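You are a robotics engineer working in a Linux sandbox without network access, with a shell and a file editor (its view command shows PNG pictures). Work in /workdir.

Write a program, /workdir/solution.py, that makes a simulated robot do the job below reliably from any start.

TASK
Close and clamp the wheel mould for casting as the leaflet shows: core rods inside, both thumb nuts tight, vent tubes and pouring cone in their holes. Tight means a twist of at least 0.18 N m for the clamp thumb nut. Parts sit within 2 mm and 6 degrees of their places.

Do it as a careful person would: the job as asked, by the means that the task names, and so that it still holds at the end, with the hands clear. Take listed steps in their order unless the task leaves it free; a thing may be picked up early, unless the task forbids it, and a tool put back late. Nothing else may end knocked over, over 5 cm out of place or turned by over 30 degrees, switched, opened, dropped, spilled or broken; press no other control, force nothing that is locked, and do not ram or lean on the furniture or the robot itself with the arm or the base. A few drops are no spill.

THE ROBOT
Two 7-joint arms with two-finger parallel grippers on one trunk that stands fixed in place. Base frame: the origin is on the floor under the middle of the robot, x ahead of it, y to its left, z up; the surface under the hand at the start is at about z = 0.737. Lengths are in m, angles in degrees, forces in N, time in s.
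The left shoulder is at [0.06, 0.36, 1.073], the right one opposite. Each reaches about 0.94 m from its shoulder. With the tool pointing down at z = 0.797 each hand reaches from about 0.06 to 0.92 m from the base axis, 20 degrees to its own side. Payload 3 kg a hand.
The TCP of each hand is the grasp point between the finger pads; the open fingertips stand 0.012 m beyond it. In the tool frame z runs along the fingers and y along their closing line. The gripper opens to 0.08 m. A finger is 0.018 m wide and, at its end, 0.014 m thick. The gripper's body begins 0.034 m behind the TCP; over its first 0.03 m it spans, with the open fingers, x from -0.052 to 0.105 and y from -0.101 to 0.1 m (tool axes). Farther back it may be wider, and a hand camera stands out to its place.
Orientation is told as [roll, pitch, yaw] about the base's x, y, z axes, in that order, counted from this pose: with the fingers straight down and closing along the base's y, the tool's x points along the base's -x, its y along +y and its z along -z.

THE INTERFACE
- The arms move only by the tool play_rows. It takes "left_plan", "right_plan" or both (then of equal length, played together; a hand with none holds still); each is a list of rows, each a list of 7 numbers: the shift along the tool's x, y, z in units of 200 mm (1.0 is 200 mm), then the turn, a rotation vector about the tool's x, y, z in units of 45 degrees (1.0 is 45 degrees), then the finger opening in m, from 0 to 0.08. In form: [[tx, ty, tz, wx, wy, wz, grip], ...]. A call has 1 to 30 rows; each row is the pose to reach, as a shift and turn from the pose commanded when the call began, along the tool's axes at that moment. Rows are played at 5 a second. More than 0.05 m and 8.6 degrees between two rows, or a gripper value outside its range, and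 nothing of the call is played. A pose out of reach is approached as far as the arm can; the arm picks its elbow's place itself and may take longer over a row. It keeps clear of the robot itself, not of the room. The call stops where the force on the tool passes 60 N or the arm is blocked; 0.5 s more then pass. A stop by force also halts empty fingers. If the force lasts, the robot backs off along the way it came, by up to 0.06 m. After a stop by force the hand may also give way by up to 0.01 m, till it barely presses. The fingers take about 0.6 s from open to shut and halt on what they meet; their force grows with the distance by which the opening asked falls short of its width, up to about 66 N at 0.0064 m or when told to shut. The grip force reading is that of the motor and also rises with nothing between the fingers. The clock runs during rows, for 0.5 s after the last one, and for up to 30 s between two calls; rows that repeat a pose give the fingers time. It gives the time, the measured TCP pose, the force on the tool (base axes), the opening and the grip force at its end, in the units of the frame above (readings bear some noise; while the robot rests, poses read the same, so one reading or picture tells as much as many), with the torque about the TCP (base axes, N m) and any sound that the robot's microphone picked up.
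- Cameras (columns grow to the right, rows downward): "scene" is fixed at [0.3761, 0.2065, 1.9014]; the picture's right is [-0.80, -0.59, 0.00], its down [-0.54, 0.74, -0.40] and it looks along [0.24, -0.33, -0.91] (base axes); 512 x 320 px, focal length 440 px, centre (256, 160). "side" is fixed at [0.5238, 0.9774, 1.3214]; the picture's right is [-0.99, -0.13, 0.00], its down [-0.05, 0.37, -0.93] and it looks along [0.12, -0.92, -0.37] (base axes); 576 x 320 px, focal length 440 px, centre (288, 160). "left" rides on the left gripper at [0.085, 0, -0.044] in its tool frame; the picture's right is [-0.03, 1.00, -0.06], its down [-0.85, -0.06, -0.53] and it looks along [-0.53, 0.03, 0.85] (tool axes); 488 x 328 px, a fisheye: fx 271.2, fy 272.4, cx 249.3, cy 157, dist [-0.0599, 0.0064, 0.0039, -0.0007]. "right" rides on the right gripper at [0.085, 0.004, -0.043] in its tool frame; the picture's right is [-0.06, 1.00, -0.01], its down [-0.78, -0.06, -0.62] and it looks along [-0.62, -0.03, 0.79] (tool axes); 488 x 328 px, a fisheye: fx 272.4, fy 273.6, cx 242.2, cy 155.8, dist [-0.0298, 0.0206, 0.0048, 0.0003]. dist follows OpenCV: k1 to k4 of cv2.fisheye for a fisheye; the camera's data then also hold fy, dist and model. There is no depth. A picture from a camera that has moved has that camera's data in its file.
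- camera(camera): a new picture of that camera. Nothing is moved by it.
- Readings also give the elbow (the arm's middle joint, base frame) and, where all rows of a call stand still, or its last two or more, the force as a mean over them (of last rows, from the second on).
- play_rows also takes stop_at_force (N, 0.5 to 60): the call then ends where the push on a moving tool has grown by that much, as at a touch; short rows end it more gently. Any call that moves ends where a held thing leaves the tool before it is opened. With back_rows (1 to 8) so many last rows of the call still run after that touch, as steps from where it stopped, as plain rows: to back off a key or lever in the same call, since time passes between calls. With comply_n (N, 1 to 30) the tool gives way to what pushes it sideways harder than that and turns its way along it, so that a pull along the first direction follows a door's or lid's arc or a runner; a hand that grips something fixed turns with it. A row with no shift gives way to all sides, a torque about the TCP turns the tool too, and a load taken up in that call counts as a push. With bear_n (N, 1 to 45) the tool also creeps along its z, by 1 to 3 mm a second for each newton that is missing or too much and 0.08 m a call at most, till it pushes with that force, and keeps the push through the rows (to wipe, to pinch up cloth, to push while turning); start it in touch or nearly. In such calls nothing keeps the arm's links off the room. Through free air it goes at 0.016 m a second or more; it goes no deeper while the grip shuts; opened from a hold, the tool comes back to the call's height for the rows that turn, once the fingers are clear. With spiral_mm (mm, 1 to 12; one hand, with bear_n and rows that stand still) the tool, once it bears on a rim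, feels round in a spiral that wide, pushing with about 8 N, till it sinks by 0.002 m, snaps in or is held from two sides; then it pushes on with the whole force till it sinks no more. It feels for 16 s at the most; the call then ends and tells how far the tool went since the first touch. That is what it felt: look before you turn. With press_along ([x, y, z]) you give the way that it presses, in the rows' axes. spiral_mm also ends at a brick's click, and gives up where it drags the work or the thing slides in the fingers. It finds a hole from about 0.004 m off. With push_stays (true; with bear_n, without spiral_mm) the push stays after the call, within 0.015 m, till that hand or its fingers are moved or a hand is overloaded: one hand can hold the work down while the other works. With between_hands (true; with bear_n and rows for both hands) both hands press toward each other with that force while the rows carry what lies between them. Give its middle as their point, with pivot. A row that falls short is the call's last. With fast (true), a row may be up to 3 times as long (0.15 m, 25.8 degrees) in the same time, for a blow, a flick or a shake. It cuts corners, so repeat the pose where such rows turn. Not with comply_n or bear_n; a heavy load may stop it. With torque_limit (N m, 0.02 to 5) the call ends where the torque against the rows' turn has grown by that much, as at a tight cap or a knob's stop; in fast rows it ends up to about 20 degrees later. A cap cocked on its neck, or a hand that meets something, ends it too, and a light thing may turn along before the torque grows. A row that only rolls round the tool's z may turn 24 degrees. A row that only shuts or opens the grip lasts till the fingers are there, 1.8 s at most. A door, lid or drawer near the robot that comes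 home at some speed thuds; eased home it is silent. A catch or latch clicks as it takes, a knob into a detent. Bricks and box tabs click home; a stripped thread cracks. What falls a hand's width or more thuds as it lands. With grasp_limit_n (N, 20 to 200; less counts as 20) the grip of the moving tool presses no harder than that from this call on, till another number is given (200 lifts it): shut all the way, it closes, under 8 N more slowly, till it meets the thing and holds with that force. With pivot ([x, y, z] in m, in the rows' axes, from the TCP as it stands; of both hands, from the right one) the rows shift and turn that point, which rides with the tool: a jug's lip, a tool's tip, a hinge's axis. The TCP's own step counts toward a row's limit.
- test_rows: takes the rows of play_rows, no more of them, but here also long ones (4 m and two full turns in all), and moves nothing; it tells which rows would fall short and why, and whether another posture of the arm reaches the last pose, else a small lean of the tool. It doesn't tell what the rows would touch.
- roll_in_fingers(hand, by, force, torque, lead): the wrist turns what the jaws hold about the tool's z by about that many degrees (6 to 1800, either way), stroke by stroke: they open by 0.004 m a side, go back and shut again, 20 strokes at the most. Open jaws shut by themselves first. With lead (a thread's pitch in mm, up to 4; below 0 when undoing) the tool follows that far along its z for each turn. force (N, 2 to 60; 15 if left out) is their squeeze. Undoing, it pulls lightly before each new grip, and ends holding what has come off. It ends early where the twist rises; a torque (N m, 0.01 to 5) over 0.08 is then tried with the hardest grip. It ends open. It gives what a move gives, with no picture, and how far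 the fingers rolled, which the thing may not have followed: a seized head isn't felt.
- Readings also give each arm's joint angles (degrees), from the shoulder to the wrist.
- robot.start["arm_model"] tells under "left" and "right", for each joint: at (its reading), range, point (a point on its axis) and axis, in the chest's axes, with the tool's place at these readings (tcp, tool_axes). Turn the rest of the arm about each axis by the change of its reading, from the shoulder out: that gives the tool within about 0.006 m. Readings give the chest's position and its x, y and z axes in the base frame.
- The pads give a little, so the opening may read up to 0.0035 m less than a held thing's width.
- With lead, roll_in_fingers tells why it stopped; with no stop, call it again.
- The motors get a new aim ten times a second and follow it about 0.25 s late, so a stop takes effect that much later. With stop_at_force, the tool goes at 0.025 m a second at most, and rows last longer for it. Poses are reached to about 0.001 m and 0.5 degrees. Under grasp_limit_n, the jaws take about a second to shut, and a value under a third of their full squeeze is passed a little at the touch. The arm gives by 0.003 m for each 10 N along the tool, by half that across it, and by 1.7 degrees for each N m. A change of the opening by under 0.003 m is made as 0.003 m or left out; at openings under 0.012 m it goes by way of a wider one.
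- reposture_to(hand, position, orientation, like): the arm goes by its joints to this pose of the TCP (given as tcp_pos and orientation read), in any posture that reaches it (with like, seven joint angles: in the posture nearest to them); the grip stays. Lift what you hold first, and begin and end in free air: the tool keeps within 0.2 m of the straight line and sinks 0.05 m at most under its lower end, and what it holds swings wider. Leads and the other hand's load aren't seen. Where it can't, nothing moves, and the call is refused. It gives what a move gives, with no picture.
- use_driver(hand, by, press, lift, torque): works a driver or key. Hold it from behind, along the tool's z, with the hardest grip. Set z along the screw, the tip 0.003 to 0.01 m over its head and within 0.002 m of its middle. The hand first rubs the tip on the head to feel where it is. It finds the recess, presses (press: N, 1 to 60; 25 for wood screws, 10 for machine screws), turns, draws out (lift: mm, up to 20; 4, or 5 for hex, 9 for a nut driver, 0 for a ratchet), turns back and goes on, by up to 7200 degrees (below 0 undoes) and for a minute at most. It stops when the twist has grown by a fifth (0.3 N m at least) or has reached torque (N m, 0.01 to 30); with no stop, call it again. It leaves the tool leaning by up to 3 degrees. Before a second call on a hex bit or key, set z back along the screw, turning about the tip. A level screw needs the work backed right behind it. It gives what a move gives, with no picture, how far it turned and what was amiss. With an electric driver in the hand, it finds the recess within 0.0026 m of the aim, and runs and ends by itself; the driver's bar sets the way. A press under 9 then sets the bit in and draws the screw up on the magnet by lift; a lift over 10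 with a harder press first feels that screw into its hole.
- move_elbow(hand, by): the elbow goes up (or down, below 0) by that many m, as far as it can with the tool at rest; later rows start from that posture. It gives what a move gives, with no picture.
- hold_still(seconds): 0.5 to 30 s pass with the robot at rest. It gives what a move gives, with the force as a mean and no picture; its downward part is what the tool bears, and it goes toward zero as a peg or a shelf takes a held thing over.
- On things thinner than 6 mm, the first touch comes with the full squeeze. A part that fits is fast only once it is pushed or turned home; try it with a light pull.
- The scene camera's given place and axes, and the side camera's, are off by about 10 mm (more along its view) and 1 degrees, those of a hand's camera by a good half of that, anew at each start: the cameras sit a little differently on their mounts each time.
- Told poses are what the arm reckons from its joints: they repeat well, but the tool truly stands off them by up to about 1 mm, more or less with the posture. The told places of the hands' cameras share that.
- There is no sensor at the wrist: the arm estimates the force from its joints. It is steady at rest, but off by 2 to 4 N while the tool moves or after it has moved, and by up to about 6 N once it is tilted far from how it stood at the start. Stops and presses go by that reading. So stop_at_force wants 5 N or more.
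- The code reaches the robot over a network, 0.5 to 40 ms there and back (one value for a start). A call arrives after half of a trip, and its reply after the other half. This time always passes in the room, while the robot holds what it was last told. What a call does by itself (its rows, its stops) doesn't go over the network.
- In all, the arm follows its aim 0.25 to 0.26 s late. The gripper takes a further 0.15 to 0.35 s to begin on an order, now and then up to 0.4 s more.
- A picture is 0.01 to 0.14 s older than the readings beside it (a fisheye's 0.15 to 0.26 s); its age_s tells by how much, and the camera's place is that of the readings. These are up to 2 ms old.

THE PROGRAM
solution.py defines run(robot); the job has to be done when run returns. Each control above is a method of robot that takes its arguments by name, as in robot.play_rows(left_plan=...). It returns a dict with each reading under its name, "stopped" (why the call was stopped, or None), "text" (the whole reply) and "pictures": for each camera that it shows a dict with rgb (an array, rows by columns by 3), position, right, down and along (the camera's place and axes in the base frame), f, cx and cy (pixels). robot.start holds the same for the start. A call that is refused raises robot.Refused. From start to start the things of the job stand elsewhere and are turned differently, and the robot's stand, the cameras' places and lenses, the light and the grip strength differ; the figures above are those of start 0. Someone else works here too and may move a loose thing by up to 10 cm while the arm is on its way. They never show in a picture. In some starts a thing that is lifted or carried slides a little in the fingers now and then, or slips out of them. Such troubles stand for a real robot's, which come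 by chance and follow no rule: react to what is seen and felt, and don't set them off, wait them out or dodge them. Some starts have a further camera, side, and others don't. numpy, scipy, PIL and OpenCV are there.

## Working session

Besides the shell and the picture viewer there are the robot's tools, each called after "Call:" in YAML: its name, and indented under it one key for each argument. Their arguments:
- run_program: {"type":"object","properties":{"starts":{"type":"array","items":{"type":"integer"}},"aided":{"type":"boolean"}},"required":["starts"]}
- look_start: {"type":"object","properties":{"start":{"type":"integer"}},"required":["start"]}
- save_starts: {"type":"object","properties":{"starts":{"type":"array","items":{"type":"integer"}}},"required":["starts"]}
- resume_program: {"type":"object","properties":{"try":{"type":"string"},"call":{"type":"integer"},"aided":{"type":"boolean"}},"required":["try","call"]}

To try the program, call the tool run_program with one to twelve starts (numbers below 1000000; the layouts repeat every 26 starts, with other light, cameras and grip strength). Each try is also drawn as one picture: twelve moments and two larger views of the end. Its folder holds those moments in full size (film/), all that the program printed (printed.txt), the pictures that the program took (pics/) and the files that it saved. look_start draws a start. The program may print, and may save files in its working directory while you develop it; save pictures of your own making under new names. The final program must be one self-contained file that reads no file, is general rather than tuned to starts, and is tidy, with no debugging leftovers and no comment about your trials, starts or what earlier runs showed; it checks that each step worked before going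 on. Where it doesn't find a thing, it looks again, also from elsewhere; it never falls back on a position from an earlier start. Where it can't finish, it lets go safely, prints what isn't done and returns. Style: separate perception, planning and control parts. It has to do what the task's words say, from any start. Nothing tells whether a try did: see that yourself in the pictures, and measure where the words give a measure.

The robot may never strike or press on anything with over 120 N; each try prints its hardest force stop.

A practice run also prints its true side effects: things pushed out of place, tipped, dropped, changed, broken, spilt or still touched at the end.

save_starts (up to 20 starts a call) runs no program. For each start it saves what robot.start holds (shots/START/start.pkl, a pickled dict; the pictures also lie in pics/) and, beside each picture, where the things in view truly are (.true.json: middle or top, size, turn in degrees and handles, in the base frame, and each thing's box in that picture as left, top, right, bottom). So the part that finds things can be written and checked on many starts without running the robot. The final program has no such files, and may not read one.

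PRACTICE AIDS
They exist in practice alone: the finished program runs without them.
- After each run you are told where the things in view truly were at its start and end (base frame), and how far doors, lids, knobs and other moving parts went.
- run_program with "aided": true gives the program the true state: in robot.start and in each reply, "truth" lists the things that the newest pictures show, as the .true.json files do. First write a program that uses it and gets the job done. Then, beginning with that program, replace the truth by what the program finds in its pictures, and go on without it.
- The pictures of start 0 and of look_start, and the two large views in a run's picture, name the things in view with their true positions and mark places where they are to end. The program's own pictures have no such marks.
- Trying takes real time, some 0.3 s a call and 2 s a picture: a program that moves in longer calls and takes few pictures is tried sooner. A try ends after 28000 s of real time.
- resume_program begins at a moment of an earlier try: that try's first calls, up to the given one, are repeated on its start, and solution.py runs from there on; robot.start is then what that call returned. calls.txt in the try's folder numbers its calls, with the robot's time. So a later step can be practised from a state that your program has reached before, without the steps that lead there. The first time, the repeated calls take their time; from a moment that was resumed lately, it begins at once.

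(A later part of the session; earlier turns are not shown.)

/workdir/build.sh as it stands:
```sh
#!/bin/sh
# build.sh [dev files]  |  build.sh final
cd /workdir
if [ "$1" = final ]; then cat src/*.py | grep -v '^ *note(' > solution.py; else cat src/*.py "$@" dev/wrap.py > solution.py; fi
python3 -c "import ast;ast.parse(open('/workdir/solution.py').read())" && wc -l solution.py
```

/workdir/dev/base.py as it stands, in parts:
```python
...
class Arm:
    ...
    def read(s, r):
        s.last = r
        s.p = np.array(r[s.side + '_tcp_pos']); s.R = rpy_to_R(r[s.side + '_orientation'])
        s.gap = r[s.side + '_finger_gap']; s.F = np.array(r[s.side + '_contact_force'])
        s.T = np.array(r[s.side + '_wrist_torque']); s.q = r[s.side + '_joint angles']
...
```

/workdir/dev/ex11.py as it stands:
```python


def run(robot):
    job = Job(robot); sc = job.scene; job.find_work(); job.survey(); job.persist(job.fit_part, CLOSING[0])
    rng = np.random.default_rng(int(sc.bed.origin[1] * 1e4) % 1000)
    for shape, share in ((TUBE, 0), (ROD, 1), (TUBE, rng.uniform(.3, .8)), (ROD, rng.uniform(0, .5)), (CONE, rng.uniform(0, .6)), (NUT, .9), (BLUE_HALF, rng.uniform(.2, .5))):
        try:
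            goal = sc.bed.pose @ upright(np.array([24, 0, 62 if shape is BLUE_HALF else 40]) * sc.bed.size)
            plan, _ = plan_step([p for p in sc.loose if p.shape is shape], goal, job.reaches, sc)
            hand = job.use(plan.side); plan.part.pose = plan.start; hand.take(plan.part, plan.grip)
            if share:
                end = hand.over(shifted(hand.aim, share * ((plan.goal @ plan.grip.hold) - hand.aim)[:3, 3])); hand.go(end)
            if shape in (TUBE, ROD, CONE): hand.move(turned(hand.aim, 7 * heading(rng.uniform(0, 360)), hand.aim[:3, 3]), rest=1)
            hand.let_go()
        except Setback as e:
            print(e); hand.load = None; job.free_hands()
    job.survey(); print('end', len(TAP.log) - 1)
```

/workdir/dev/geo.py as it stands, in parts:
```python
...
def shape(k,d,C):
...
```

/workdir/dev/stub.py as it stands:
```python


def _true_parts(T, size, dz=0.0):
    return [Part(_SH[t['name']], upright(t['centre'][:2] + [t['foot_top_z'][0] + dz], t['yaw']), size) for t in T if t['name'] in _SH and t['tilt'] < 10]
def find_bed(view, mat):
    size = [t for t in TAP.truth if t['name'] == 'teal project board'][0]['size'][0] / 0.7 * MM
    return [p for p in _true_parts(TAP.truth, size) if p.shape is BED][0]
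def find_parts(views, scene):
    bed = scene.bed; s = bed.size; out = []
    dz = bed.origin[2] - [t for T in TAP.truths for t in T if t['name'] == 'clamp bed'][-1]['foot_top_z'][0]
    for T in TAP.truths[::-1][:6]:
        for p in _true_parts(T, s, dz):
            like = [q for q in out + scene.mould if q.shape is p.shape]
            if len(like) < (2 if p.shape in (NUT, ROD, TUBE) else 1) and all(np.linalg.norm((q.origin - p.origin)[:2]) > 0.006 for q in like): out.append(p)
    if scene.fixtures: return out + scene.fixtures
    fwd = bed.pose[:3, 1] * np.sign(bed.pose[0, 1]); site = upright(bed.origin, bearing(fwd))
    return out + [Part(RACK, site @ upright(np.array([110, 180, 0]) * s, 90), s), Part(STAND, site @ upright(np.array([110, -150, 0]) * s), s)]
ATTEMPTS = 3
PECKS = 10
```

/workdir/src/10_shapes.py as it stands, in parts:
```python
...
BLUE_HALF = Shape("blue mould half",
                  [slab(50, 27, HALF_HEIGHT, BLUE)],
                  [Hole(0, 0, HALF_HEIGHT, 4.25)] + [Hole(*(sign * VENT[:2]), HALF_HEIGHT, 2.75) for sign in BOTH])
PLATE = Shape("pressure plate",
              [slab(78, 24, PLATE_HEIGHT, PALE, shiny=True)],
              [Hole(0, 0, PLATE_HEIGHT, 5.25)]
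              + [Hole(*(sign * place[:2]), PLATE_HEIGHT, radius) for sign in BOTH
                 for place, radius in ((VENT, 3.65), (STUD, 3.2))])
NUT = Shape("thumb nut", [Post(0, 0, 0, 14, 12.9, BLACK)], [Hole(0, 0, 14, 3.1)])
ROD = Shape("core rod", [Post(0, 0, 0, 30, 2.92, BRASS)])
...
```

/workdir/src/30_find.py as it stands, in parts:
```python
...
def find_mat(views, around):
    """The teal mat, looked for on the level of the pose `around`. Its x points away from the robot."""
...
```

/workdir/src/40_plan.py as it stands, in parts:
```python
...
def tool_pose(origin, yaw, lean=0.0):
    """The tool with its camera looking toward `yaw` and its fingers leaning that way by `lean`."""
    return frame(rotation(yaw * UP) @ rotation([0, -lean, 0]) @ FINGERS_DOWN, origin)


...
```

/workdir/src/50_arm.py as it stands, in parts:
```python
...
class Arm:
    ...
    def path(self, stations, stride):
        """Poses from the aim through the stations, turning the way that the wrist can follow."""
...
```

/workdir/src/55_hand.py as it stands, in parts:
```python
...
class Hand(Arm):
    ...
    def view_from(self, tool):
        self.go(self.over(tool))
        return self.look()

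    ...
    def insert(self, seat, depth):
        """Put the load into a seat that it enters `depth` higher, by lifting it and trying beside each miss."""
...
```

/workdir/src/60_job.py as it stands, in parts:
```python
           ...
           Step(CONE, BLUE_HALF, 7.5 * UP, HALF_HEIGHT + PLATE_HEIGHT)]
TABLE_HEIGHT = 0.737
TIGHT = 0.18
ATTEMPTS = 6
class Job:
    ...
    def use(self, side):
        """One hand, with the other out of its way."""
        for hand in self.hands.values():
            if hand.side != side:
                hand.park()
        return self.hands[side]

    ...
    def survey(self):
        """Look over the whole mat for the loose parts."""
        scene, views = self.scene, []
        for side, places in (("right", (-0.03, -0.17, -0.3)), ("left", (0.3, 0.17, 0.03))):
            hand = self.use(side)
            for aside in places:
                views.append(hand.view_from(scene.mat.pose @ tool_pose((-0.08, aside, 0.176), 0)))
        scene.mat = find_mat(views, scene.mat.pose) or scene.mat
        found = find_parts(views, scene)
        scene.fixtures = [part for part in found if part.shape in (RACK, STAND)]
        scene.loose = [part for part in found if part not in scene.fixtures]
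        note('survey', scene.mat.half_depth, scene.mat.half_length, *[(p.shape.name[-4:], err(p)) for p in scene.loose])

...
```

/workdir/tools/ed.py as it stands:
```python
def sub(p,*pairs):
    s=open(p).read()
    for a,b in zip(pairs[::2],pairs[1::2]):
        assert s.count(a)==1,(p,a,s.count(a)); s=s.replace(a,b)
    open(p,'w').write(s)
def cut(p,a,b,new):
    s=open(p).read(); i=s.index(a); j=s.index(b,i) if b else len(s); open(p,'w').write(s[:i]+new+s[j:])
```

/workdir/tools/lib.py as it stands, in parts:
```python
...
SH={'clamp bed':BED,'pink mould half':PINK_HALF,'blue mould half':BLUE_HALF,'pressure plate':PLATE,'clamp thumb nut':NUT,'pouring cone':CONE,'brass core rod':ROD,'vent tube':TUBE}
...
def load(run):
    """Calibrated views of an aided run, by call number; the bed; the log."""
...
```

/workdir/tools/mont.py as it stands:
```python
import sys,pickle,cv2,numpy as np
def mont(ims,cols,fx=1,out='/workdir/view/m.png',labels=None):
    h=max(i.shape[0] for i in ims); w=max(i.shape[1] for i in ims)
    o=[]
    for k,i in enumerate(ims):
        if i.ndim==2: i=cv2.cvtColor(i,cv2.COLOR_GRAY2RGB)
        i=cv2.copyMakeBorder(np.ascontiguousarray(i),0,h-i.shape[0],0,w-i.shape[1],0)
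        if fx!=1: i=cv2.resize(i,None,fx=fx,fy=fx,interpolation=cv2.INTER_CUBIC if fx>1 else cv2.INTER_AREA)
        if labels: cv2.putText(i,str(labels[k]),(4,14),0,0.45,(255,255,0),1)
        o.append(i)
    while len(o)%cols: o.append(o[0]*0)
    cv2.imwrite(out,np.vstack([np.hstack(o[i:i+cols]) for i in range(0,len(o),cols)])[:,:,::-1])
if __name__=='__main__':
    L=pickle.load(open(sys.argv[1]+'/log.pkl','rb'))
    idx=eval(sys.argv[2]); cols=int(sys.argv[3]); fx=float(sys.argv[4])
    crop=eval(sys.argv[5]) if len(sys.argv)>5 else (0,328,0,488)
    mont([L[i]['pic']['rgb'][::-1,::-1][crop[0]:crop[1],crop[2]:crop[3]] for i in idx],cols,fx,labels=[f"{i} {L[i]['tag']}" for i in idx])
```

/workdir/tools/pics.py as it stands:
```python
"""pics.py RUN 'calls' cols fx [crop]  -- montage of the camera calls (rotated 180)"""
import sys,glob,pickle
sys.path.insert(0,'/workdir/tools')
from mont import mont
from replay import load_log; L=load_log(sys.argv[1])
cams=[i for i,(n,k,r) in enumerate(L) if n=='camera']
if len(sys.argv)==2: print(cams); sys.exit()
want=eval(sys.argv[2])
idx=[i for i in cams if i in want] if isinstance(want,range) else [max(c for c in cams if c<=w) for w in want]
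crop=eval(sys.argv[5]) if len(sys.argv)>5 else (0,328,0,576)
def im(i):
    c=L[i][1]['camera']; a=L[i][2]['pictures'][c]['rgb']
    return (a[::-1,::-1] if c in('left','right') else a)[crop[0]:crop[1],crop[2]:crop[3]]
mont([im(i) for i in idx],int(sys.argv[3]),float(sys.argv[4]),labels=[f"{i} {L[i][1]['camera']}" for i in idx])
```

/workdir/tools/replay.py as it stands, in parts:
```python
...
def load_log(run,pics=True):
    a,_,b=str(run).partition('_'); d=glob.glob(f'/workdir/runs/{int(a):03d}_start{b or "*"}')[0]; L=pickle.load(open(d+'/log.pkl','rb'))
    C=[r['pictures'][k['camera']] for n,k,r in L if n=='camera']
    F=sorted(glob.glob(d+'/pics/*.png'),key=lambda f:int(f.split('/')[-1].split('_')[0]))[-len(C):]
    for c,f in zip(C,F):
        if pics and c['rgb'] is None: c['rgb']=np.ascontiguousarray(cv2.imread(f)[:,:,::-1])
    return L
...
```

View /workdir/view/m.png

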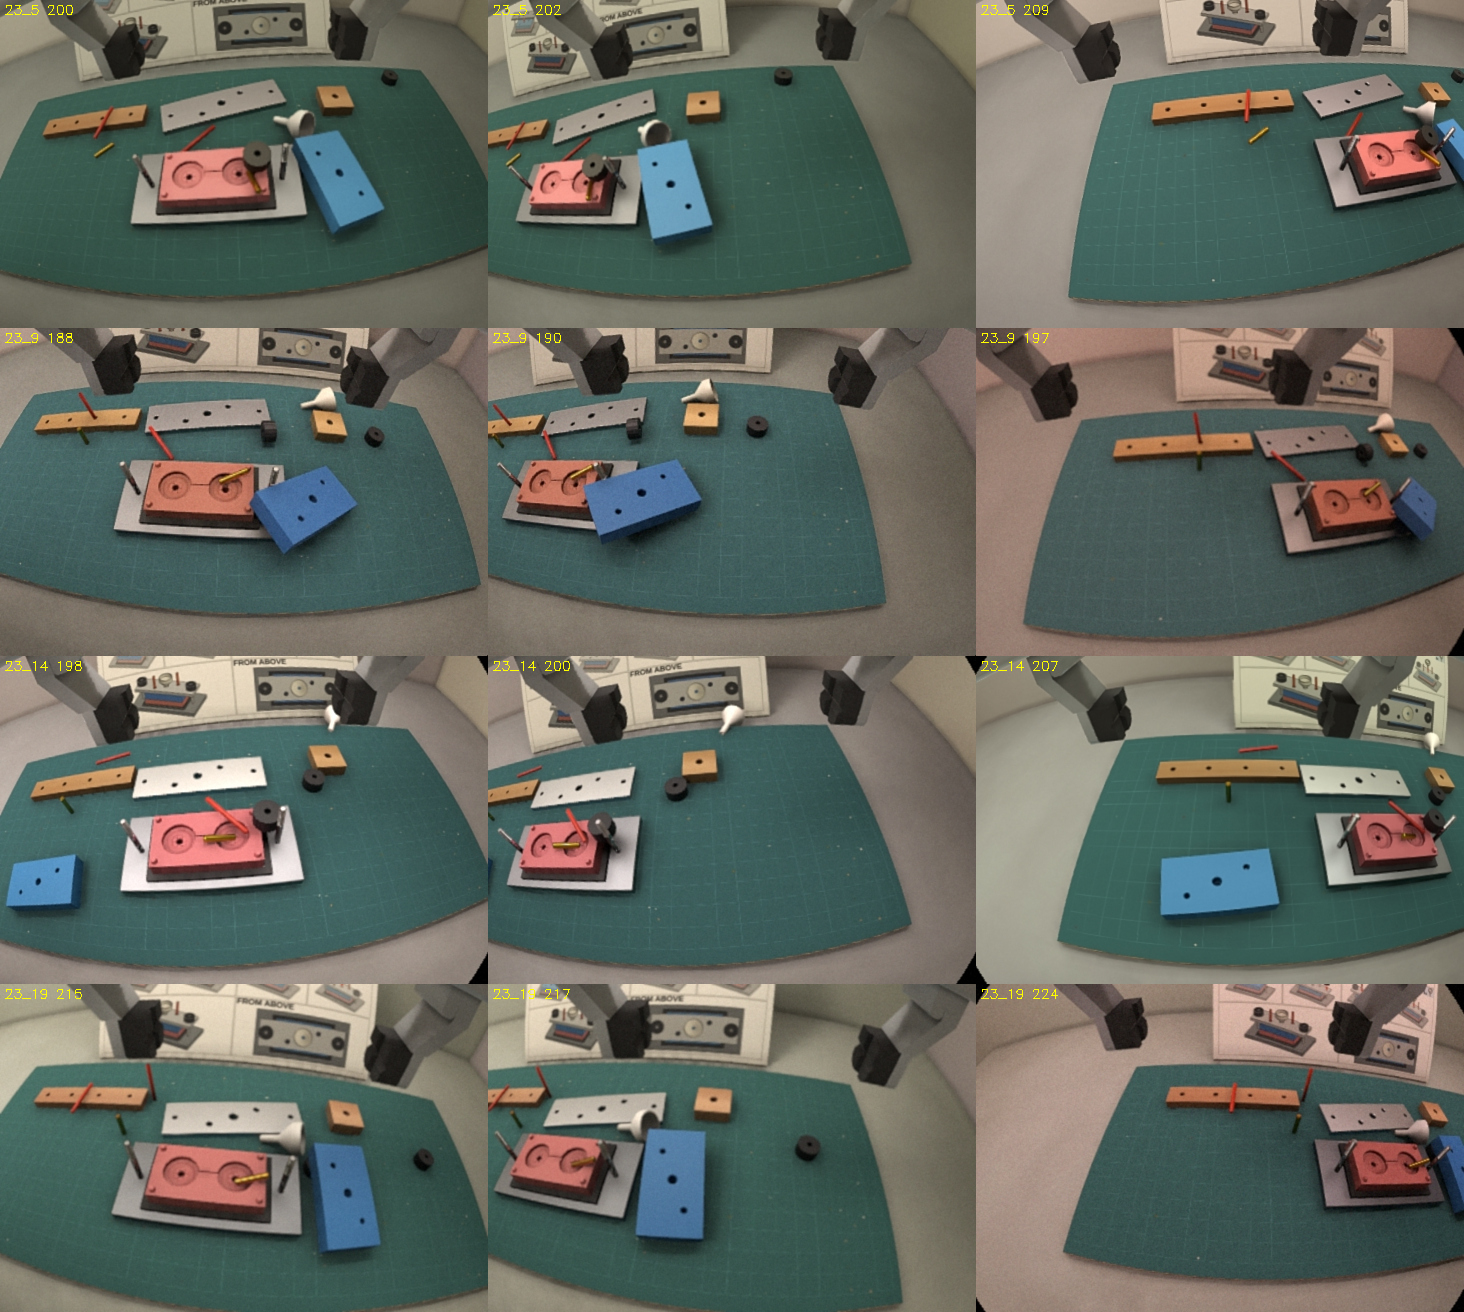

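```bash
cd /workdir && python3 - <<'E'
import sys; sys.path.insert(0,'tools')
from ed import *
cut('src/60_job.py','        for side, places in (("right", (-0.03','        scene.mat = find_mat(views, scene.mat.pose) or',
'''        for side in ("right", "left"):
            hand = self.use(side)
            for ahead, aside, yaw in SURVEY:
                pose = tool_pose((ahead, aside * hand.reach.outward, 0.176), yaw * hand.reach.outward)
                views.append(hand.view_from(scene.mat.pose @ pose))
''')
sub('src/60_job.py','TABLE_HEIGHT = 0.737\n','SURVEY = ((-0.08, 0.08, 0), (0.08, 0.06, -90), (0.05, 0.27, -90), (-0.08, 0.27, 0))\nTABLE_HEIGHT = 0.737\n')
sub('dev/ex11.py','(BLUE_HALF, rng.uniform(.2, .5))','(BLUE_HALF if rng.random() < .5 else PLATE, rng.uniform(.3, .8))',
 '[24, 0, 62 if shape is BLUE_HALF else 40]','[24 * shape.round, 0, 40 if shape.round else 62]','(NUT, .9)','(NUT, rng.uniform(.3, .9))','(ROD, 1)','(ROD, rng.uniform(.6, 1))')
E
./build.sh dev/stub.py dev/ex11.py
```

```text
1384 solution.py
```

Call:
run_program:
  starts: [104,105,110,111,114,117,120,122,126,129]
  aided: true

```text
start 104: the program ran to its end; ended at 367 s after 208 calls; force stops 0; side effects: none; picture: runs/024_start104/film.png
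truly, at the start (base frame, m): pink mould half middle [0.632, -0.336, 0.755], turned 61.0 degrees; blue mould half middle [0.667, 0.073, 0.754], turned 80.0 degrees; pressure plate middle [0.785, -0.173, 0.749], turned 68.0 degrees; brass core rod middle [0.806, 0.086, 0.759], turned -110.0 degrees; vent tube middle [0.79, -0.002, 0.771], turned -100.0 degrees; brass core rod middle [0.797, 0.022, 0.759], turned -65.0 degrees; vent tube middle [0.803, -0.053, 0.773], turned -98.0 degrees; pouring cone middle [0.851, -0.293, 0.767], turned 4.0 degrees; clamp thumb nut middle [0.733, -0.339, 0.752], turned 90.0 degrees; clamp thumb nut middle [0.797, -0.461, 0.752], turned 130.0 degrees; clamp bed middle [0.685, -0.145, 0.774], turned -98.0 degrees; teal project board middle [0.727, -0.151, 0.749], turned -98.0 degrees
truly, at the end (base frame, m): pink mould half middle [0.685, -0.144, 0.765], turned 81.0 degrees; blue mould half middle [0.667, -0.07, 0.771], turned 73.0 degrees; pressure plate middle [0.785, -0.173, 0.749], turned 68.0 degrees; brass core rod middle [0.68, -0.129, 0.771], turned 35.0 degrees; vent tube middle [0.76, -0.133, 0.748], turned 126.0 degrees; brass core rod middle [0.78, -0.01, 0.759], turned -64.0 degrees; vent tube middle [0.85, -0.047, 0.748], turned 157.0 degrees; pouring cone middle [0.784, -0.24, 0.759], turned 51.0 degrees; clamp thumb nut middle [0.712, -0.27, 0.752], turned 90.0 degrees; clamp thumb nut middle [0.797, -0.461, 0.752], turned 130.0 degrees; clamp bed middle [0.685, -0.145, 0.774], turned -98.0 degrees; teal project board middle [0.727, -0.151, 0.749], turned -98.0 degrees; mould leaflet middle [0.99, -0.159, 0.87], turned -98.0 degrees
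end 208
cpu 7

start 105: the program ran to its end; ended at 352 s after 209 calls; force stops 0; side effects: none; picture: runs/024_start105/film.png
truly, at the start (base frame, m): pink mould half middle [0.623, -0.046, 0.751], turned 101.0 degrees; blue mould half middle [0.559, 0.358, 0.75], turned -107.0 degrees; pressure plate middle [0.711, 0.125, 0.745], turned -86.0 degrees; brass core rod middle [0.71, 0.377, 0.757], turned -13.0 degrees; vent tube middle [0.717, 0.293, 0.769], turned -118.0 degrees; brass core rod middle [0.714, 0.335, 0.757], turned 72.0 degrees; vent tube middle [0.721, 0.252, 0.769], turned 61.0 degrees; pouring cone middle [0.676, -0.02, 0.763], turned 54.0 degrees; clamp thumb nut middle [0.774, 0.008, 0.748], turned 156.0 degrees; clamp thumb nut middle [0.658, -0.17, 0.748], turned 85.0 degrees; clamp bed middle [0.627, 0.137, 0.77], turned -85.0 degrees; teal project board middle [0.669, 0.14, 0.745], turned -85.0 degrees
truly, at the end (base frame, m): pink mould half middle [0.627, 0.137, 0.761], turned 95.0 degrees; blue mould half middle [0.552, 0.23, 0.75], turned -111.0 degrees; pressure plate middle [0.711, 0.125, 0.745], turned -86.0 degrees; brass core rod middle [0.683, 0.202, 0.744], turned -36.0 degrees; vent tube middle [0.726, 0.277, 0.755], turned -161.0 degrees; brass core rod middle [0.689, 0.259, 0.744], turned -122.0 degrees; vent tube middle [0.683, 0.15, 0.744], turned 0.0 degrees; pouring cone middle [0.659, 0.007, 0.752], turned 27.0 degrees; clamp thumb nut middle [0.774, 0.008, 0.748], turned 156.0 degrees; clamp thumb nut middle [0.696, -0.132, 0.748], turned 83.0 degrees; clamp bed middle [0.627, 0.137, 0.77], turned -85.0 degrees; teal project board middle [0.669, 0.14, 0.745], turned -85.0 degrees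; mould leaflet middle [0.936, 0.188, 0.866], turned -83.0 degrees
the thumb nut is not where it was
end 209
cpu 6

start 110: the program ran to its end; ended at 446 s after 253 calls; force stops 0; side effects: none; picture: runs/024_start110/film.png
truly, at the start (base frame, m): pink mould half middle [0.574, 0.235, 0.763], turned -125.0 degrees; blue mould half middle [0.611, -0.143, 0.761], turned -61.0 degrees; pressure plate middle [0.68, 0.005, 0.756], turned -84.0 degrees; brass core rod middle [0.691, 0.264, 0.769], turned -172.0 degrees; vent tube middle [0.696, 0.175, 0.781], turned -94.0 degrees; brass core rod middle [0.673, 0.208, 0.767], turned -154.0 degrees; vent tube middle [0.699, 0.13, 0.781], turned 61.0 degrees; pouring cone middle [0.663, 0.145, 0.775], turned 98.0 degrees; clamp thumb nut middle [0.765, -0.183, 0.759], turned -110.0 degrees; clamp thumb nut middle [0.595, -0.308, 0.759], turned -63.0 degrees; clamp bed middle [0.598, 0.01, 0.782], turned -86.0 degrees; teal project board middle [0.642, 0.012, 0.755], turned -86.0 degrees; mould leaflet middle [0.915, 0.047, 0.876], turned -88.0 degrees
truly, at the end (base frame, m): pink mould half middle [0.599, 0.01, 0.772], turned -86.0 degrees; blue mould half middle [0.611, -0.143, 0.761], turned -61.0 degrees; pressure plate middle [0.637, 0.011, 0.772], turned -86.0 degrees; brass core rod middle [0.612, -0.013, 0.777], turned -175.0 degrees; vent tube middle [0.71, 0.031, 0.754], turned 0.0 degrees; brass core rod middle [0.663, 0.179, 0.767], turned -156.0 degrees; vent tube middle [0.709, 0.101, 0.763], turned -43.0 degrees; pouring cone middle [0.67, 0.143, 0.769], turned 100.0 degrees; clamp thumb nut middle [0.765, -0.183, 0.759], turned -110.0 degrees; clamp thumb nut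 middle [0.589, -0.021, 0.787], turned 121.0 degrees; clamp bed middle [0.598, 0.01, 0.782], turned -86.0 degrees; teal project board middle [0.642, 0.012, 0.755], turned -86.0 degrees; mould leaflet middle [0.915, 0.047, 0.876], turned -88.0 degrees
Setback: the left arm was stopped on its way.
end 253
cpu 10

start 111: the program ran to its end; ended at 360 s after 206 calls; force stops 0; side effects: none; picture: runs/024_start111/film.png
truly, at the start (base frame, m): pink mould half middle [0.657, -0.107, 0.768], turned 68.0 degrees; blue mould half middle [0.642, 0.269, 0.766], turned 87.0 degrees; pressure plate middle [0.716, 0.074, 0.762], turned 80.0 degrees; brass core rod middle [0.719, 0.293, 0.772], turned -4.0 degrees; vent tube middle [0.707, 0.214, 0.784], turned -24.0 degrees; brass core rod middle [0.737, 0.257, 0.774], turned 136.0 degrees; vent tube middle [0.735, 0.171, 0.786], turned -26.0 degrees; pouring cone middle [0.703, 0.18, 0.78], turned 10.0 degrees; clamp thumb nut middle [0.773, -0.1, 0.764], turned -24.0 degrees; clamp thumb nut middle [0.682, -0.261, 0.764], turned 53.0 degrees; clamp bed middle [0.627, 0.063, 0.787], turned -91.0 degrees; teal project board middle [0.67, 0.062, 0.761], turned -91.0 degrees
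truly, at the end (base frame, m): pink mould half middle [0.627, 0.063, 0.778], turned 89.0 degrees; blue mould half middle [0.642, 0.269, 0.766], turned 87.0 degrees; pressure plate middle [0.718, 0.074, 0.762], turned 79.0 degrees; brass core rod middle [0.717, 0.281, 0.772], turned -4.0 degrees; vent tube middle [0.666, 0.175, 0.76], turned 55.0 degrees; brass core rod middle [0.686, 0.123, 0.761], turned 74.0 degrees; vent tube middle [0.74, 0.182, 0.772], turned 6.0 degrees; pouring cone middle [0.675, 0.1, 0.773], turned 31.0 degrees; clamp thumb nut middle [0.773, -0.1, 0.764], turned -24.0 degrees; clamp thumb nut middle [0.645, -0.058, 0.764], turned 53.0 degrees; clamp bed middle [0.626, 0.063, 0.787], turned -91.0 degrees; teal project board middle [0.67, 0.062, 0.761], turned -91.0 degrees
the left arm was stopped on its way
end 206
cpu 7

start 114: the program ran to its end; ended at 363 s after 213 calls; force stops 0; side effects: none; picture: runs/024_start114/film.png
truly, at the start (base frame, m): pink mould half middle [0.575, 0.172, 0.762], turned -72.0 degrees; blue mould half middle [0.612, -0.219, 0.76], turned 22.0 degrees; pressure plate middle [0.722, -0.045, 0.755], turned 91.0 degrees; brass core rod middle [0.743, 0.226, 0.766], turned -17.0 degrees; vent tube middle [0.738, 0.116, 0.779], turned -12.0 degrees; brass core rod middle [0.741, 0.159, 0.768], turned 39.0 degrees; vent tube middle [0.735, 0.074, 0.779], turned 48.0 degrees; pouring cone middle [0.638, -0.146, 0.773], turned 19.0 degrees; clamp thumb nut middle [0.779, -0.189, 0.758], turned -170.0 degrees; clamp thumb nut middle [0.773, -0.294, 0.758], turned -106.0 degrees; clamp bed middle [0.622, -0.028, 0.78], turned -94.0 degrees; teal project board middle [0.665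, -0.031, 0.755], turned -94.0 degrees
truly, at the end (base frame, m): pink mould half middle [0.623, -0.028, 0.771], turned -94.0 degrees; blue mould half middle [0.612, -0.219, 0.76], turned 22.0 degrees; pressure plate middle [0.732, -0.024, 0.755], turned 89.0 degrees; brass core rod middle [0.735, 0.202, 0.777], turned -15.0 degrees; vent tube middle [0.696, 0.127, 0.754], turned 52.0 degrees; brass core rod middle [0.647, -0.018, 0.792], turned 38.0 degrees; vent tube middle [0.68, 0.006, 0.754], turned 150.0 degrees; pouring cone middle [0.692, -0.129, 0.762], turned 41.0 degrees; clamp thumb nut middle [0.779, -0.189, 0.758], turned -170.0 degrees; clamp thumb nut middle [0.665, -0.156, 0.758], turned -35.0 degrees; clamp bed middle [0.622, -0.028, 0.78], turned -94.0 degrees; teal project board middle [0.665, -0.031, 0.755], turned -94.0 degrees
end 213
cpu 7

start 117: the program ran to its end; ended at 372 s after 214 calls; force stops 0; side effects: none; picture: runs/024_start117/film.png
truly, at the start (base frame, m): pink mould half middle [0.657, -0.003, 0.768], turned -169.0 degrees; blue mould half middle [0.577, 0.346, 0.766], turned 155.0 degrees; pressure plate middle [0.725, 0.136, 0.761], turned -93.0 degrees; brass core rod middle [0.693, 0.379, 0.774], turned -40.0 degrees; vent tube middle [0.702, 0.29, 0.787], turned -97.0 degrees; brass core rod middle [0.697, 0.335, 0.774], turned -59.0 degrees; vent tube middle [0.706, 0.245, 0.787], turned -114.0 degrees; pouring cone middle [0.759, -0.017, 0.78], turned -109.0 degrees; clamp thumb nut middle [0.695, -0.067, 0.764], turned 64.0 degrees; clamp thumb nut middle [0.684, -0.161, 0.764], turned 6.0 degrees; clamp bed middle [0.608, 0.121, 0.788], turned -84.0 degrees; teal project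 board middle [0.653, 0.125, 0.761], turned -84.0 degrees
truly, at the end (base frame, m): pink mould half middle [0.609, 0.121, 0.778], turned -84.0 degrees; blue mould half middle [0.595, 0.176, 0.811], turned 142.0 degrees; pressure plate middle [0.725, 0.136, 0.761], turned -93.0 degrees; brass core rod middle [0.639, 0.259, 0.76], turned 1.0 degrees; vent tube middle [0.738, 0.294, 0.766], turned -80.0 degrees; brass core rod middle [0.659, 0.226, 0.772], turned -59.0 degrees; vent tube middle [0.695, 0.142, 0.76], turned -178.0 degrees; pouring cone middle [0.712, 0.031, 0.769], turned -132.0 degrees; clamp thumb nut middle [0.695, -0.067, 0.764], turned 64.0 degrees; clamp thumb nut middle [0.626, 0.042, 0.774], turned 7.0 degrees; clamp bed middle [0.608, 0.121, 0.788], turned -84.0 degrees; teal project board middle [0.653, 0.125, 0.761], turned -84.0 degrees
end 214
cpu 7

start 120: the program ran to its end; ended at 355 s after 210 calls; force stops 0; side effects: none; picture: runs/024_start120/film.png
truly, at the start (base frame, m): pink mould half middle [0.57, -0.203, 0.75], turned 169.0 degrees; blue mould half middle [0.643, 0.152, 0.749], turned 115.0 degrees; pressure plate middle [0.725, -0.079, 0.744], turned 98.0 degrees; brass core rod middle [0.755, 0.145, 0.754], turned 15.0 degrees; vent tube middle [0.729, 0.07, 0.768], turned -5.0 degrees; vent tube middle [0.725, 0.029, 0.768], turned 170.0 degrees; pouring cone middle [0.729, -0.238, 0.762], turned 153.0 degrees; clamp thumb nut middle [0.753, -0.176, 0.747], turned -16.0 degrees; clamp thumb nut middle [0.735, -0.325, 0.747], turned -71.0 degrees; clamp bed middle [0.612, -0.066, 0.768], turned -96.0 degrees; teal project board middle [0.654, -0.071, 0.744], turned -96.0 degrees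; mould leaflet middle [0.924, -0.083, 0.865], turned -99.0 degrees
truly, at the end (base frame, m): pink mould half middle [0.613, -0.066, 0.76], turned -96.0 degrees; blue mould half middle [0.643, 0.152, 0.749], turned 115.0 degrees; pressure plate middle [0.661, -0.071, 0.752], turned 83.0 degrees; brass core rod middle [0.611, -0.086, 0.764], turned -51.0 degrees; vent tube middle [0.666, -0.001, 0.743], turned -16.0 degrees; brass core rod middle [0.696, 0.026, 0.754], turned 1.0 degrees; vent tube middle [0.742, 0.004, 0.743], turned 78.0 degrees; pouring cone middle [0.708, -0.187, 0.751], turned -78.0 degrees; clamp thumb nut middle [0.753, -0.176, 0.747], turned -16.0 degrees; clamp thumb nut middle [0.668, -0.22, 0.752], turned -6.0 degrees; clamp bed middle [0.612, -0.066, 0.768], turned -96.0 degrees; teal project board middle [0.654, -0.071, 0.744], turned -96.0 degrees; mould leaflet middle [0.924, -0.083, 0.865], turned -99.0 degrees
end 210
cpu 7

start 122: the program ran to its end; ended at 372 s after 219 calls; force stops 0; side effects: none; picture: runs/024_start122/film.png
truly, at the start (base frame, m): pink mould half middle [0.683, -0.165, 0.755], turned 34.0 degrees; blue mould half middle [0.578, 0.147, 0.753], turned -63.0 degrees; pressure plate middle [0.79, -0.021, 0.749], turned 102.0 degrees; brass core rod middle [0.712, 0.235, 0.759], turned 173.0 degrees; vent tube middle [0.751, 0.147, 0.773], turned -72.0 degrees; brass core rod middle [0.744, 0.19, 0.761], turned 119.0 degrees; vent tube middle [0.758, 0.103, 0.773], turned -160.0 degrees; pouring cone middle [0.865, -0.113, 0.767], turned -130.0 degrees; clamp thumb nut middle [0.845, -0.215, 0.751], turned 13.0 degrees; clamp thumb nut middle [0.816, -0.266, 0.751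], turned -121.0 degrees; clamp bed middle [0.671, -0.025, 0.774], turned -80.0 degrees; teal project board middle [0.715, -0.017, 0.748], turned -80.0 degrees
truly, at the end (base frame, m): pink mould half middle [0.672, -0.024, 0.765], turned 99.0 degrees; blue mould half middle [0.62, 0.076, 0.761], turned -56.0 degrees; pressure plate middle [0.79, -0.021, 0.749], turned 102.0 degrees; brass core rod middle [0.705, 0.176, 0.759], turned 170.0 degrees; vent tube middle [0.7, 0.224, 0.747], turned 64.0 degrees; brass core rod middle [0.744, 0.031, 0.748], turned -132.0 degrees; vent tube middle [0.727, 0.007, 0.747], turned -26.0 degrees; pouring cone middle [0.846, -0.114, 0.756], turned -162.0 degrees; clamp thumb nut middle [0.845, -0.215, 0.751], turned 13.0 degrees; clamp thumb nut middle [0.753, -0.17, 0.751], turned -120.0 degrees; clamp bed middle [0.672, -0.025, 0.774], turned -80.0 degrees; teal project board middle [0.715, -0.017, 0.748], turned -80.0 degrees
the left arm was stopped on its way
end 219
cpu 7

start 126: the program ran to its end; ended at 360 s after 207 calls; force stops 0; side effects: none; picture: runs/024_start126/film.png
truly, at the start (base frame, m): pink mould half middle [0.701, 0.096, 0.75], turned 20.0 degrees; blue mould half middle [0.651, -0.274, 0.748], turned 159.0 degrees; pressure plate middle [0.743, -0.1, 0.744], turned 80.0 degrees; brass core rod middle [0.785, 0.128, 0.756], turned -62.0 degrees; vent tube middle [0.744, 0.048, 0.766], turned 20.0 degrees; brass core rod middle [0.778, 0.087, 0.756], turned -104.0 degrees; vent tube middle [0.764, 0.005, 0.767], turned -153.0 degrees; pouring cone middle [0.827, -0.111, 0.761], turned -99.0 degrees; clamp thumb nut middle [0.804, -0.055, 0.747], turned 36.0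 degrees; clamp thumb nut middle [0.693, -0.458, 0.738], turned -35.0 degrees; clamp bed middle [0.645, -0.083, 0.768], turned -100.0 degrees; teal project board middle [0.687, -0.09, 0.743], turned -100.0 degrees; mould leaflet middle [0.958, -0.119, 0.864], turned -102.0 degrees
truly, at the end (base frame, m): pink mould half middle [0.645, -0.083, 0.759], turned -100.0 degrees; blue mould half middle [0.651, -0.274, 0.748], turned 159.0 degrees; pressure plate middle [0.743, -0.1, 0.744], turned 80.0 degrees; brass core rod middle [0.716, -0.029, 0.743], turned -138.0 degrees; vent tube middle [0.761, 0.05, 0.753], turned -95.0 degrees; brass core rod middle [0.742, 0.068, 0.743], turned -106.0 degrees; vent tube middle [0.695, -0.08, 0.742], turned 175.0 degrees; pouring cone middle [0.775, -0.133, 0.75], turned -68.0 degrees; clamp thumb nut middle [0.804, -0.055, 0.747], turned 36.0 degrees; clamp thumb nut middle [0.667, -0.28, 0.763], turned -36.0 degrees; clamp bed middle [0.645, -0.083, 0.768], turned -100.0 degrees; teal project board middle [0.687, -0.09, 0.743], turned -100.0 degrees; mould leaflet middle [0.958, -0.119, 0.864], turned -102.0 degrees
the right hand touched something on its way down
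end 207
cpu 7

start 129: the program ran to its end; ended at 349 s after 206 calls; force stops 0; side effects: none; picture: runs/024_start129/film.png
truly, at the start (base frame, m): pink mould half middle [0.702, 0.164, 0.751], turned -177.0 degrees; blue mould half middle [0.747, -0.239, 0.75], turned 112.0 degrees; pressure plate middle [0.807, -0.065, 0.745], turned -93.0 degrees; vent tube middle [0.789, 0.077, 0.769], turned -93.0 degrees; brass core rod middle [0.766, 0.098, 0.755], turned -76.0 degrees; vent tube middle [0.796, 0.035, 0.769], turned 113.0 degrees; pouring cone middle [0.88, -0.197, 0.763], turned 126.0 degrees; clamp thumb nut middle [0.816, -0.264, 0.748], turned -6.0 degrees; clamp thumb nut middle [0.821, -0.401, 0.748], turned -12.0 degrees; clamp bed middle [0.715, -0.09, 0.77], turned -79.0 degrees; teal project board middle [0.756, -0.083, 0.745], turned -79.0 degrees
truly, at the end (base frame, m): pink mould half middle [0.715, -0.09, 0.761], turned 101.0 degrees; blue mould half middle [0.74, -0.259, 0.75], turned 114.0 degrees; pressure plate middle [0.807, -0.065, 0.745], turned -93.0 degrees; brass core rod middle [0.773, -0.054, 0.744], turned -142.0 degrees; vent tube middle [0.781, 0.097, 0.755], turned -163.0 degrees; brass core rod middle [0.749, 0.023, 0.755], turned -66.0 degrees; vent tube middle [0.786, -0.071, 0.751], turned -121.0 degrees; pouring cone middle [0.847, -0.159, 0.752], turned 153.0 degrees; clamp thumb nut middle [0.816, -0.269, 0.748], turned -6.0 degrees; clamp thumb nut middle [0.939, -0.199, 0.745], turned 7.0 degrees; clamp bed middle [0.715, -0.091, 0.77], turned -79.0 degrees; teal project board middle [0.756, -0.083, 0.745], turned -79.0 degrees
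the blue mould half is not where it was
end 206
cpu 8
```

```bash
cd /workdir; for s in 104 105 110 111 114 117 120 122 126 129; do echo $s; grep '!' runs/024_start$s/notes.txt | cut -c1-200; done; python3 tools/pics.py 24_126; python3 tools/pics.py 24_111 'range(33,51)' 3 1
```

```text
104
105
110
   [66] ! play_rows stopped in row 6 (left hand): the held thing left the tool; 
111
114
117
120
122
   [147] ! play_rows stopped in row 6 (left hand): the held thing left the tool; 
126
129
[3, 5, 7, 9, 11, 13, 15, 17, 20, 22, 24, 26, 28, 30, 32, 34, 36, 38, 40, 43, 45, 47, 49, 51, 53, 55, 57, 60, 63, 67, 78, 80, 82, 85, 89, 96, 98, 101, 105, 113, 115, 118, 121, 129, 131, 134, 138, 147, 149, 152, 156, 164, 166, 169, 173, 180, 182, 185, 192, 194, 196, 198, 201, 203, 205, 207]
```

View /workdir/view/m.png

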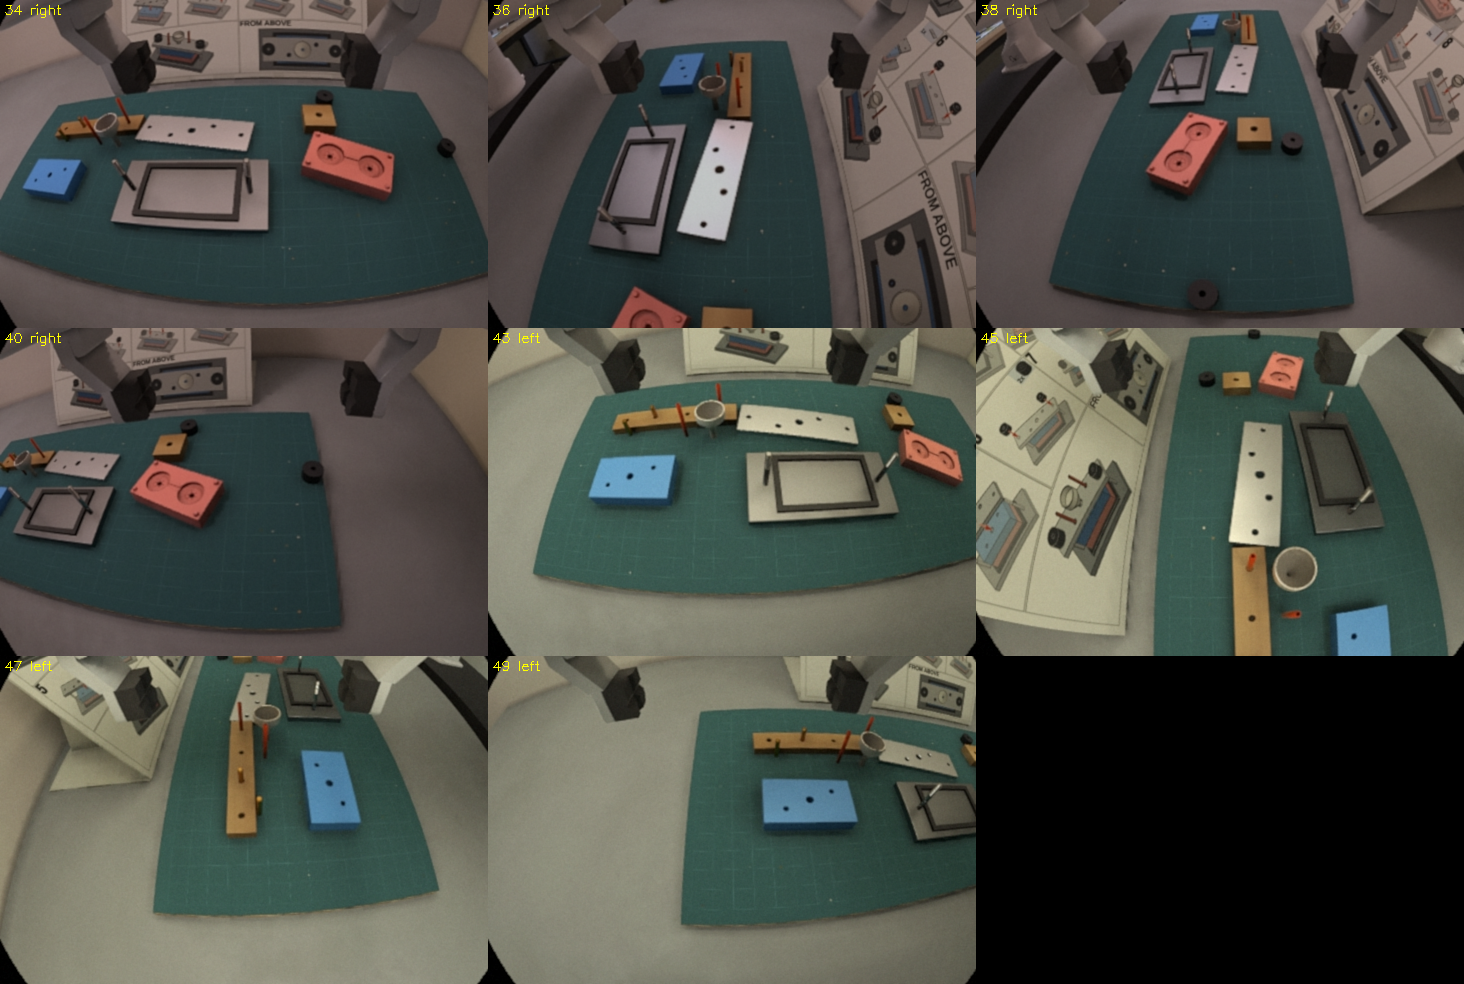

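```bash
cd /workdir && tail -8 runs/024_start111/notes.txt | cut -c1-220; python3 - <<'E'
import sys; sys.path.insert(0,'tools')
from replay import load_log
L=load_log('24_111',False)
for i in range(178,193):
    n,k,r=L[i]
    if n!='camera': print(i,n,[(a,len(v)) if 'plan' in a else (a,v) for a,v in k.items()],r['left_tcp_pos'],r['left_orientation'],r['left_joint angles'],r['left_finger_gap'],r['stopped'])
E
```

```text
[149 t=253]   located 0.91 e-0.0,-0.2,0.1
[152 t=257]   hover 0.89 e-0.0,-0.2,0.0
[157 t=263]   gripped e-0.1,-0.1,0.1 31.2 32.4 36.7 [ 0.3 -0.7  0.3]
[167 t=282]   located 0.88 e-0.1,-0.1,0.6
[170 t=288]   hover 0.88 e-0.0,-0.1,0.5
[175 t=294]   gripped e-0.0,-0.1,0.5 24.0 24.7 35.6 [ 0.4 -0.1  0.3]
[184 t=314]   located 0.95 e-0.4,0.1,-0.3,y-0.3
[206 t=360] survey 0.148 0.336 half e0.0,0.0,0.2,y0.0 late e0.0,0.0,0.2,y0.0  rod e0.0,0.0,0.2  nut e0.0,0.0,0.2  nut e0.0,0.0,0.2
178 play_rows [('right_plan', 3)] [0.3986, 0.4472, 0.978] [0.0, 0.0, 0.1] [-43.0, -31.2, 30.8, 160.6, 20.6, 48.8, -29.8] 0.08 None
179 play_rows [('right_plan', 4)] [0.3986, 0.4472, 0.978] [0.0, 0.0, 0.1] [-43.0, -31.2, 30.8, 160.6, 20.6, 48.8, -29.8] 0.08 None
180 play_rows [('right_plan', 18)] [0.3985, 0.4473, 0.978] [0.0, 0.0, 0.1] [-42.9, -31.2, 30.7, 160.6, 20.6, 48.8, -29.8] 0.08 None
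181 play_rows [('left_plan', 22)] [0.7604, 0.066, 0.8435] [-0.1, -0.2, -99.8] [-1.1, 61.7, 38.3, 67.1, -37.5, 63.1, -61.3] 0.08 None
183 play_rows [('left_plan', 9)] [0.6715, 0.0819, 0.8435] [-0.1, -0.2, -99.8] [-11.4, 48.0, 42.2, 96.4, -39.3, 51.5, -53.0] 0.08 None
185 play_rows [('left_plan', 3)] [0.6715, 0.0819, 0.8435] [-0.1, -0.2, -99.8] [-11.4, 48.0, 42.2, 96.4, -39.3, 51.5, -53.0] 0.0592 None
186 play_rows [('left_plan', 9)] [0.7194, 0.0721, 0.8012] [-0.5, -0.3, -100.3] [-4.7, 58.9, 38.0, 80.5, -39.7, 54.8, -57.3] 0.0587 None
187 play_rows [('left_plan', 3)] [0.7194, 0.0722, 0.8012] [-0.5, -0.3, -100.3] [-4.7, 58.9, 38.0, 80.5, -39.7, 54.8, -57.3] 0.0587 None
188 play_rows [('left_plan', 7)] [0.7158, 0.0741, 0.8303] [-0.1, -0.3, -100.4] [-6.1, 55.1, 39.1, 83.3, -38.5, 55.5, -57.3] 0.0592 None
189 play_rows [('left_plan', 21)] [0.3969, 0.4459, 0.9769] [0.0, -0.3, 0.2] [-45.3, -32.5, 33.6, 161.1, 23.3, 49.0, -31.6] 0.08 None
190 play_rows [('right_plan', 17)] [0.3969, 0.4456, 0.9769] [0.0, -0.3, 0.1] [-45.3, -32.5, 33.6, 161.1, 23.3, 49.0, -31.6] 0.08 None
192 play_rows [('right_plan', 18)] [0.3969, 0.4457, 0.9768] [0.0, -0.3, 0.2] [-45.3, -32.5, 33.5, 161.1, 23.3, 49.0, -31.6] 0.08 None
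```

```bash
cd /workdir && python3 - <<'E'
import sys; sys.path.insert(0,'tools')
from replay import load_log
import numpy as np
L=load_log('24_111',False)
print(L[186][2]['text']); print(np.round(L[186][1]['left_plan'],3)[:,:3].tolist())
import glob,collections
c=collections.Counter()
for d in sorted(glob.glob('runs/02[0-4]*')):
    a,b=d[5:].split('_start'); L=load_log(a+'_'+b,False)
    for i,(n,k,r) in enumerate(L):
        if 'as much as was asked' in r['text']: 
            l=[x for x in r['text'].split('\n') if 'as much as was asked' in x][0]
            import re; c[re.sub(r'[\d.]+','#',l)[:420]]+=1
for k,v in c.most_common(): print(v,k)
E
```

```text
clock: 318.0
left_tcp_pos: [0.7194, 0.0721, 0.8012]
left_orientation: [-0.5, -0.3, -100.3]
left_contact_force: [4.2, -3.2, 18.9]
left_mean force: [4.2, -2.84, 18.87]
left_wrist_torque: [0.41, 0.59, 0.19]
left_finger_gap: 0.0587
left_gripper_force: 0.1
left_joint angles: [-4.7, 58.9, 38.0, 80.5, -39.7, 54.8, -57.3]
left_elbow: [0.3671, 0.3341, 1.1799]
right_tcp_pos: [0.3821, -0.3115, 0.9768]
right_orientation: [0.0, -0.1, 0.1]
right_contact_force: [-1.2, -1.2, -0.7]
right_mean force: [-1.13, -1.23, -0.6]
right_wrist_torque: [-0.01, -0.18, -0.01]
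right_finger_gap: 0.0798
right_gripper_force: 0.1
right_joint angles: [5.6, -32.5, 3.4, 165.3, 2.5, 47.2, 6.6]
right_elbow: [-0.041, -0.3651, 1.3839]
left joints allow a turn about the tool's z of: [160.0, -210.0]
chest position: [-0.0003, -0.0001, 1.0731]
chest axes: [[1.0, 0.0, 0.0004], [0.0, 1.0, 0.0001], [-0.0004, -0.0001, 1.0]]
[[0.0, 0.0, 0.0], [0.0, 0.111, 0.0], [0.0, 0.223, 0.0], [0.0, 0.223, 0.138], [0.0, 0.223, 0.277], [0.0, 0.223, 0.277], [0.0, 0.223, 0.277], [0.0, 0.223, 0.277], [0.0, 0.223, 0.277]]
119 stopped in row # (left hand): the force on the tool changed by as much as was asked; the commanded pose now lies on the row's line, as far along as the tool got
57 stopped in row # (right hand): the force on the tool changed by as much as was asked; the commanded pose now lies on the row's line, as far along as the tool got
```

```bash
cd /workdir && cat >> tools/lib.py <<'E'
def surveys(run):
    V,bed,L=load(run); ks=list(V); n=8 if int(run.split('_')[0])>=24 else 6
    return [[V[k] for k in ks[15:15+n]],[V[k] for k in ks[-n:]]],bed
def truth_of(views):
    out=[]
    for v in views:
        for t in v.truth:
            if t['name'] in SH and not any(o['name']==t['name'] and np.linalg.norm(np.subtract(o['centre'],t['centre']))<.004 for o in out): out.append(t)
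    return out
RUNS24=['24_%d'%s for s in (104,105,110,111,114,117,120,122,126,129)]
E
cat > dev/v2.py <<'E'
exec(open('tools/lib.py').read())
def so(view,w,k,lo,hi):
    f=np.log(cv2.GaussianBlur(view.image,(0,0),0.8)+8)@np.float32(w)
    return np.clip((cv2.morphologyEx(f,cv2.MORPH_TOPHAT,np.ones((k,k)))-lo)/(hi-lo),0,1)
ims=[]
for run,k,i in (('24_111',0,4),('24_110',1,4),('24_122',1,6)):
    S,bed=surveys(run); v=S[k][i]
    ims.append(v.image.astype('u1')[::-1,::-1])
    ims.append((255*np.dstack([so(v,(1,-1,0),13,.15,.6),so(v,(0,1,-1),13,.1,.4),so(v,(0,-.5,-.5),55,.2,.6)])).astype('u1')[::-1,::-1])
    ims.append((255*np.dstack([so(v,(1,-1.7,.7),111,.5,.9),so(v,(0,1,-1),81,.3,.6),so(v,(1,0,0),111,.3,.8)])).astype('u1')[::-1,::-1])
mont(ims,3,1)
for r in RUNS24: load(r)
print(truth_of(S[1])[:3])
E
time python3 dev/v2.py
```

```text
[{'name': 'pink mould half', 'centre': [0.672, -0.024, 0.765], 'size': [0.097, 0.053, 0.021], 'yaw': 99.0, 'tilt': 0, 'foot_top_z': [0.754, 0.775]}, {'name': 'blue mould half', 'centre': [0.62, 0.076, 0.761], 'size': [0.097, 0.053, 0.018], 'yaw': -56.0, 'tilt': 9, 'foot_top_z': [0.745, 0.777]}, {'name': 'pressure plate', 'centre': [0.79, -0.021, 0.749], 'size': [0.152, 0.047, 0.008], 'yaw': 102.0, 'tilt': 0, 'foot_top_z': [0.745, 0.752]}]
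real	0m25.445s
user	0m24.737s
sys	0m1.023s
```

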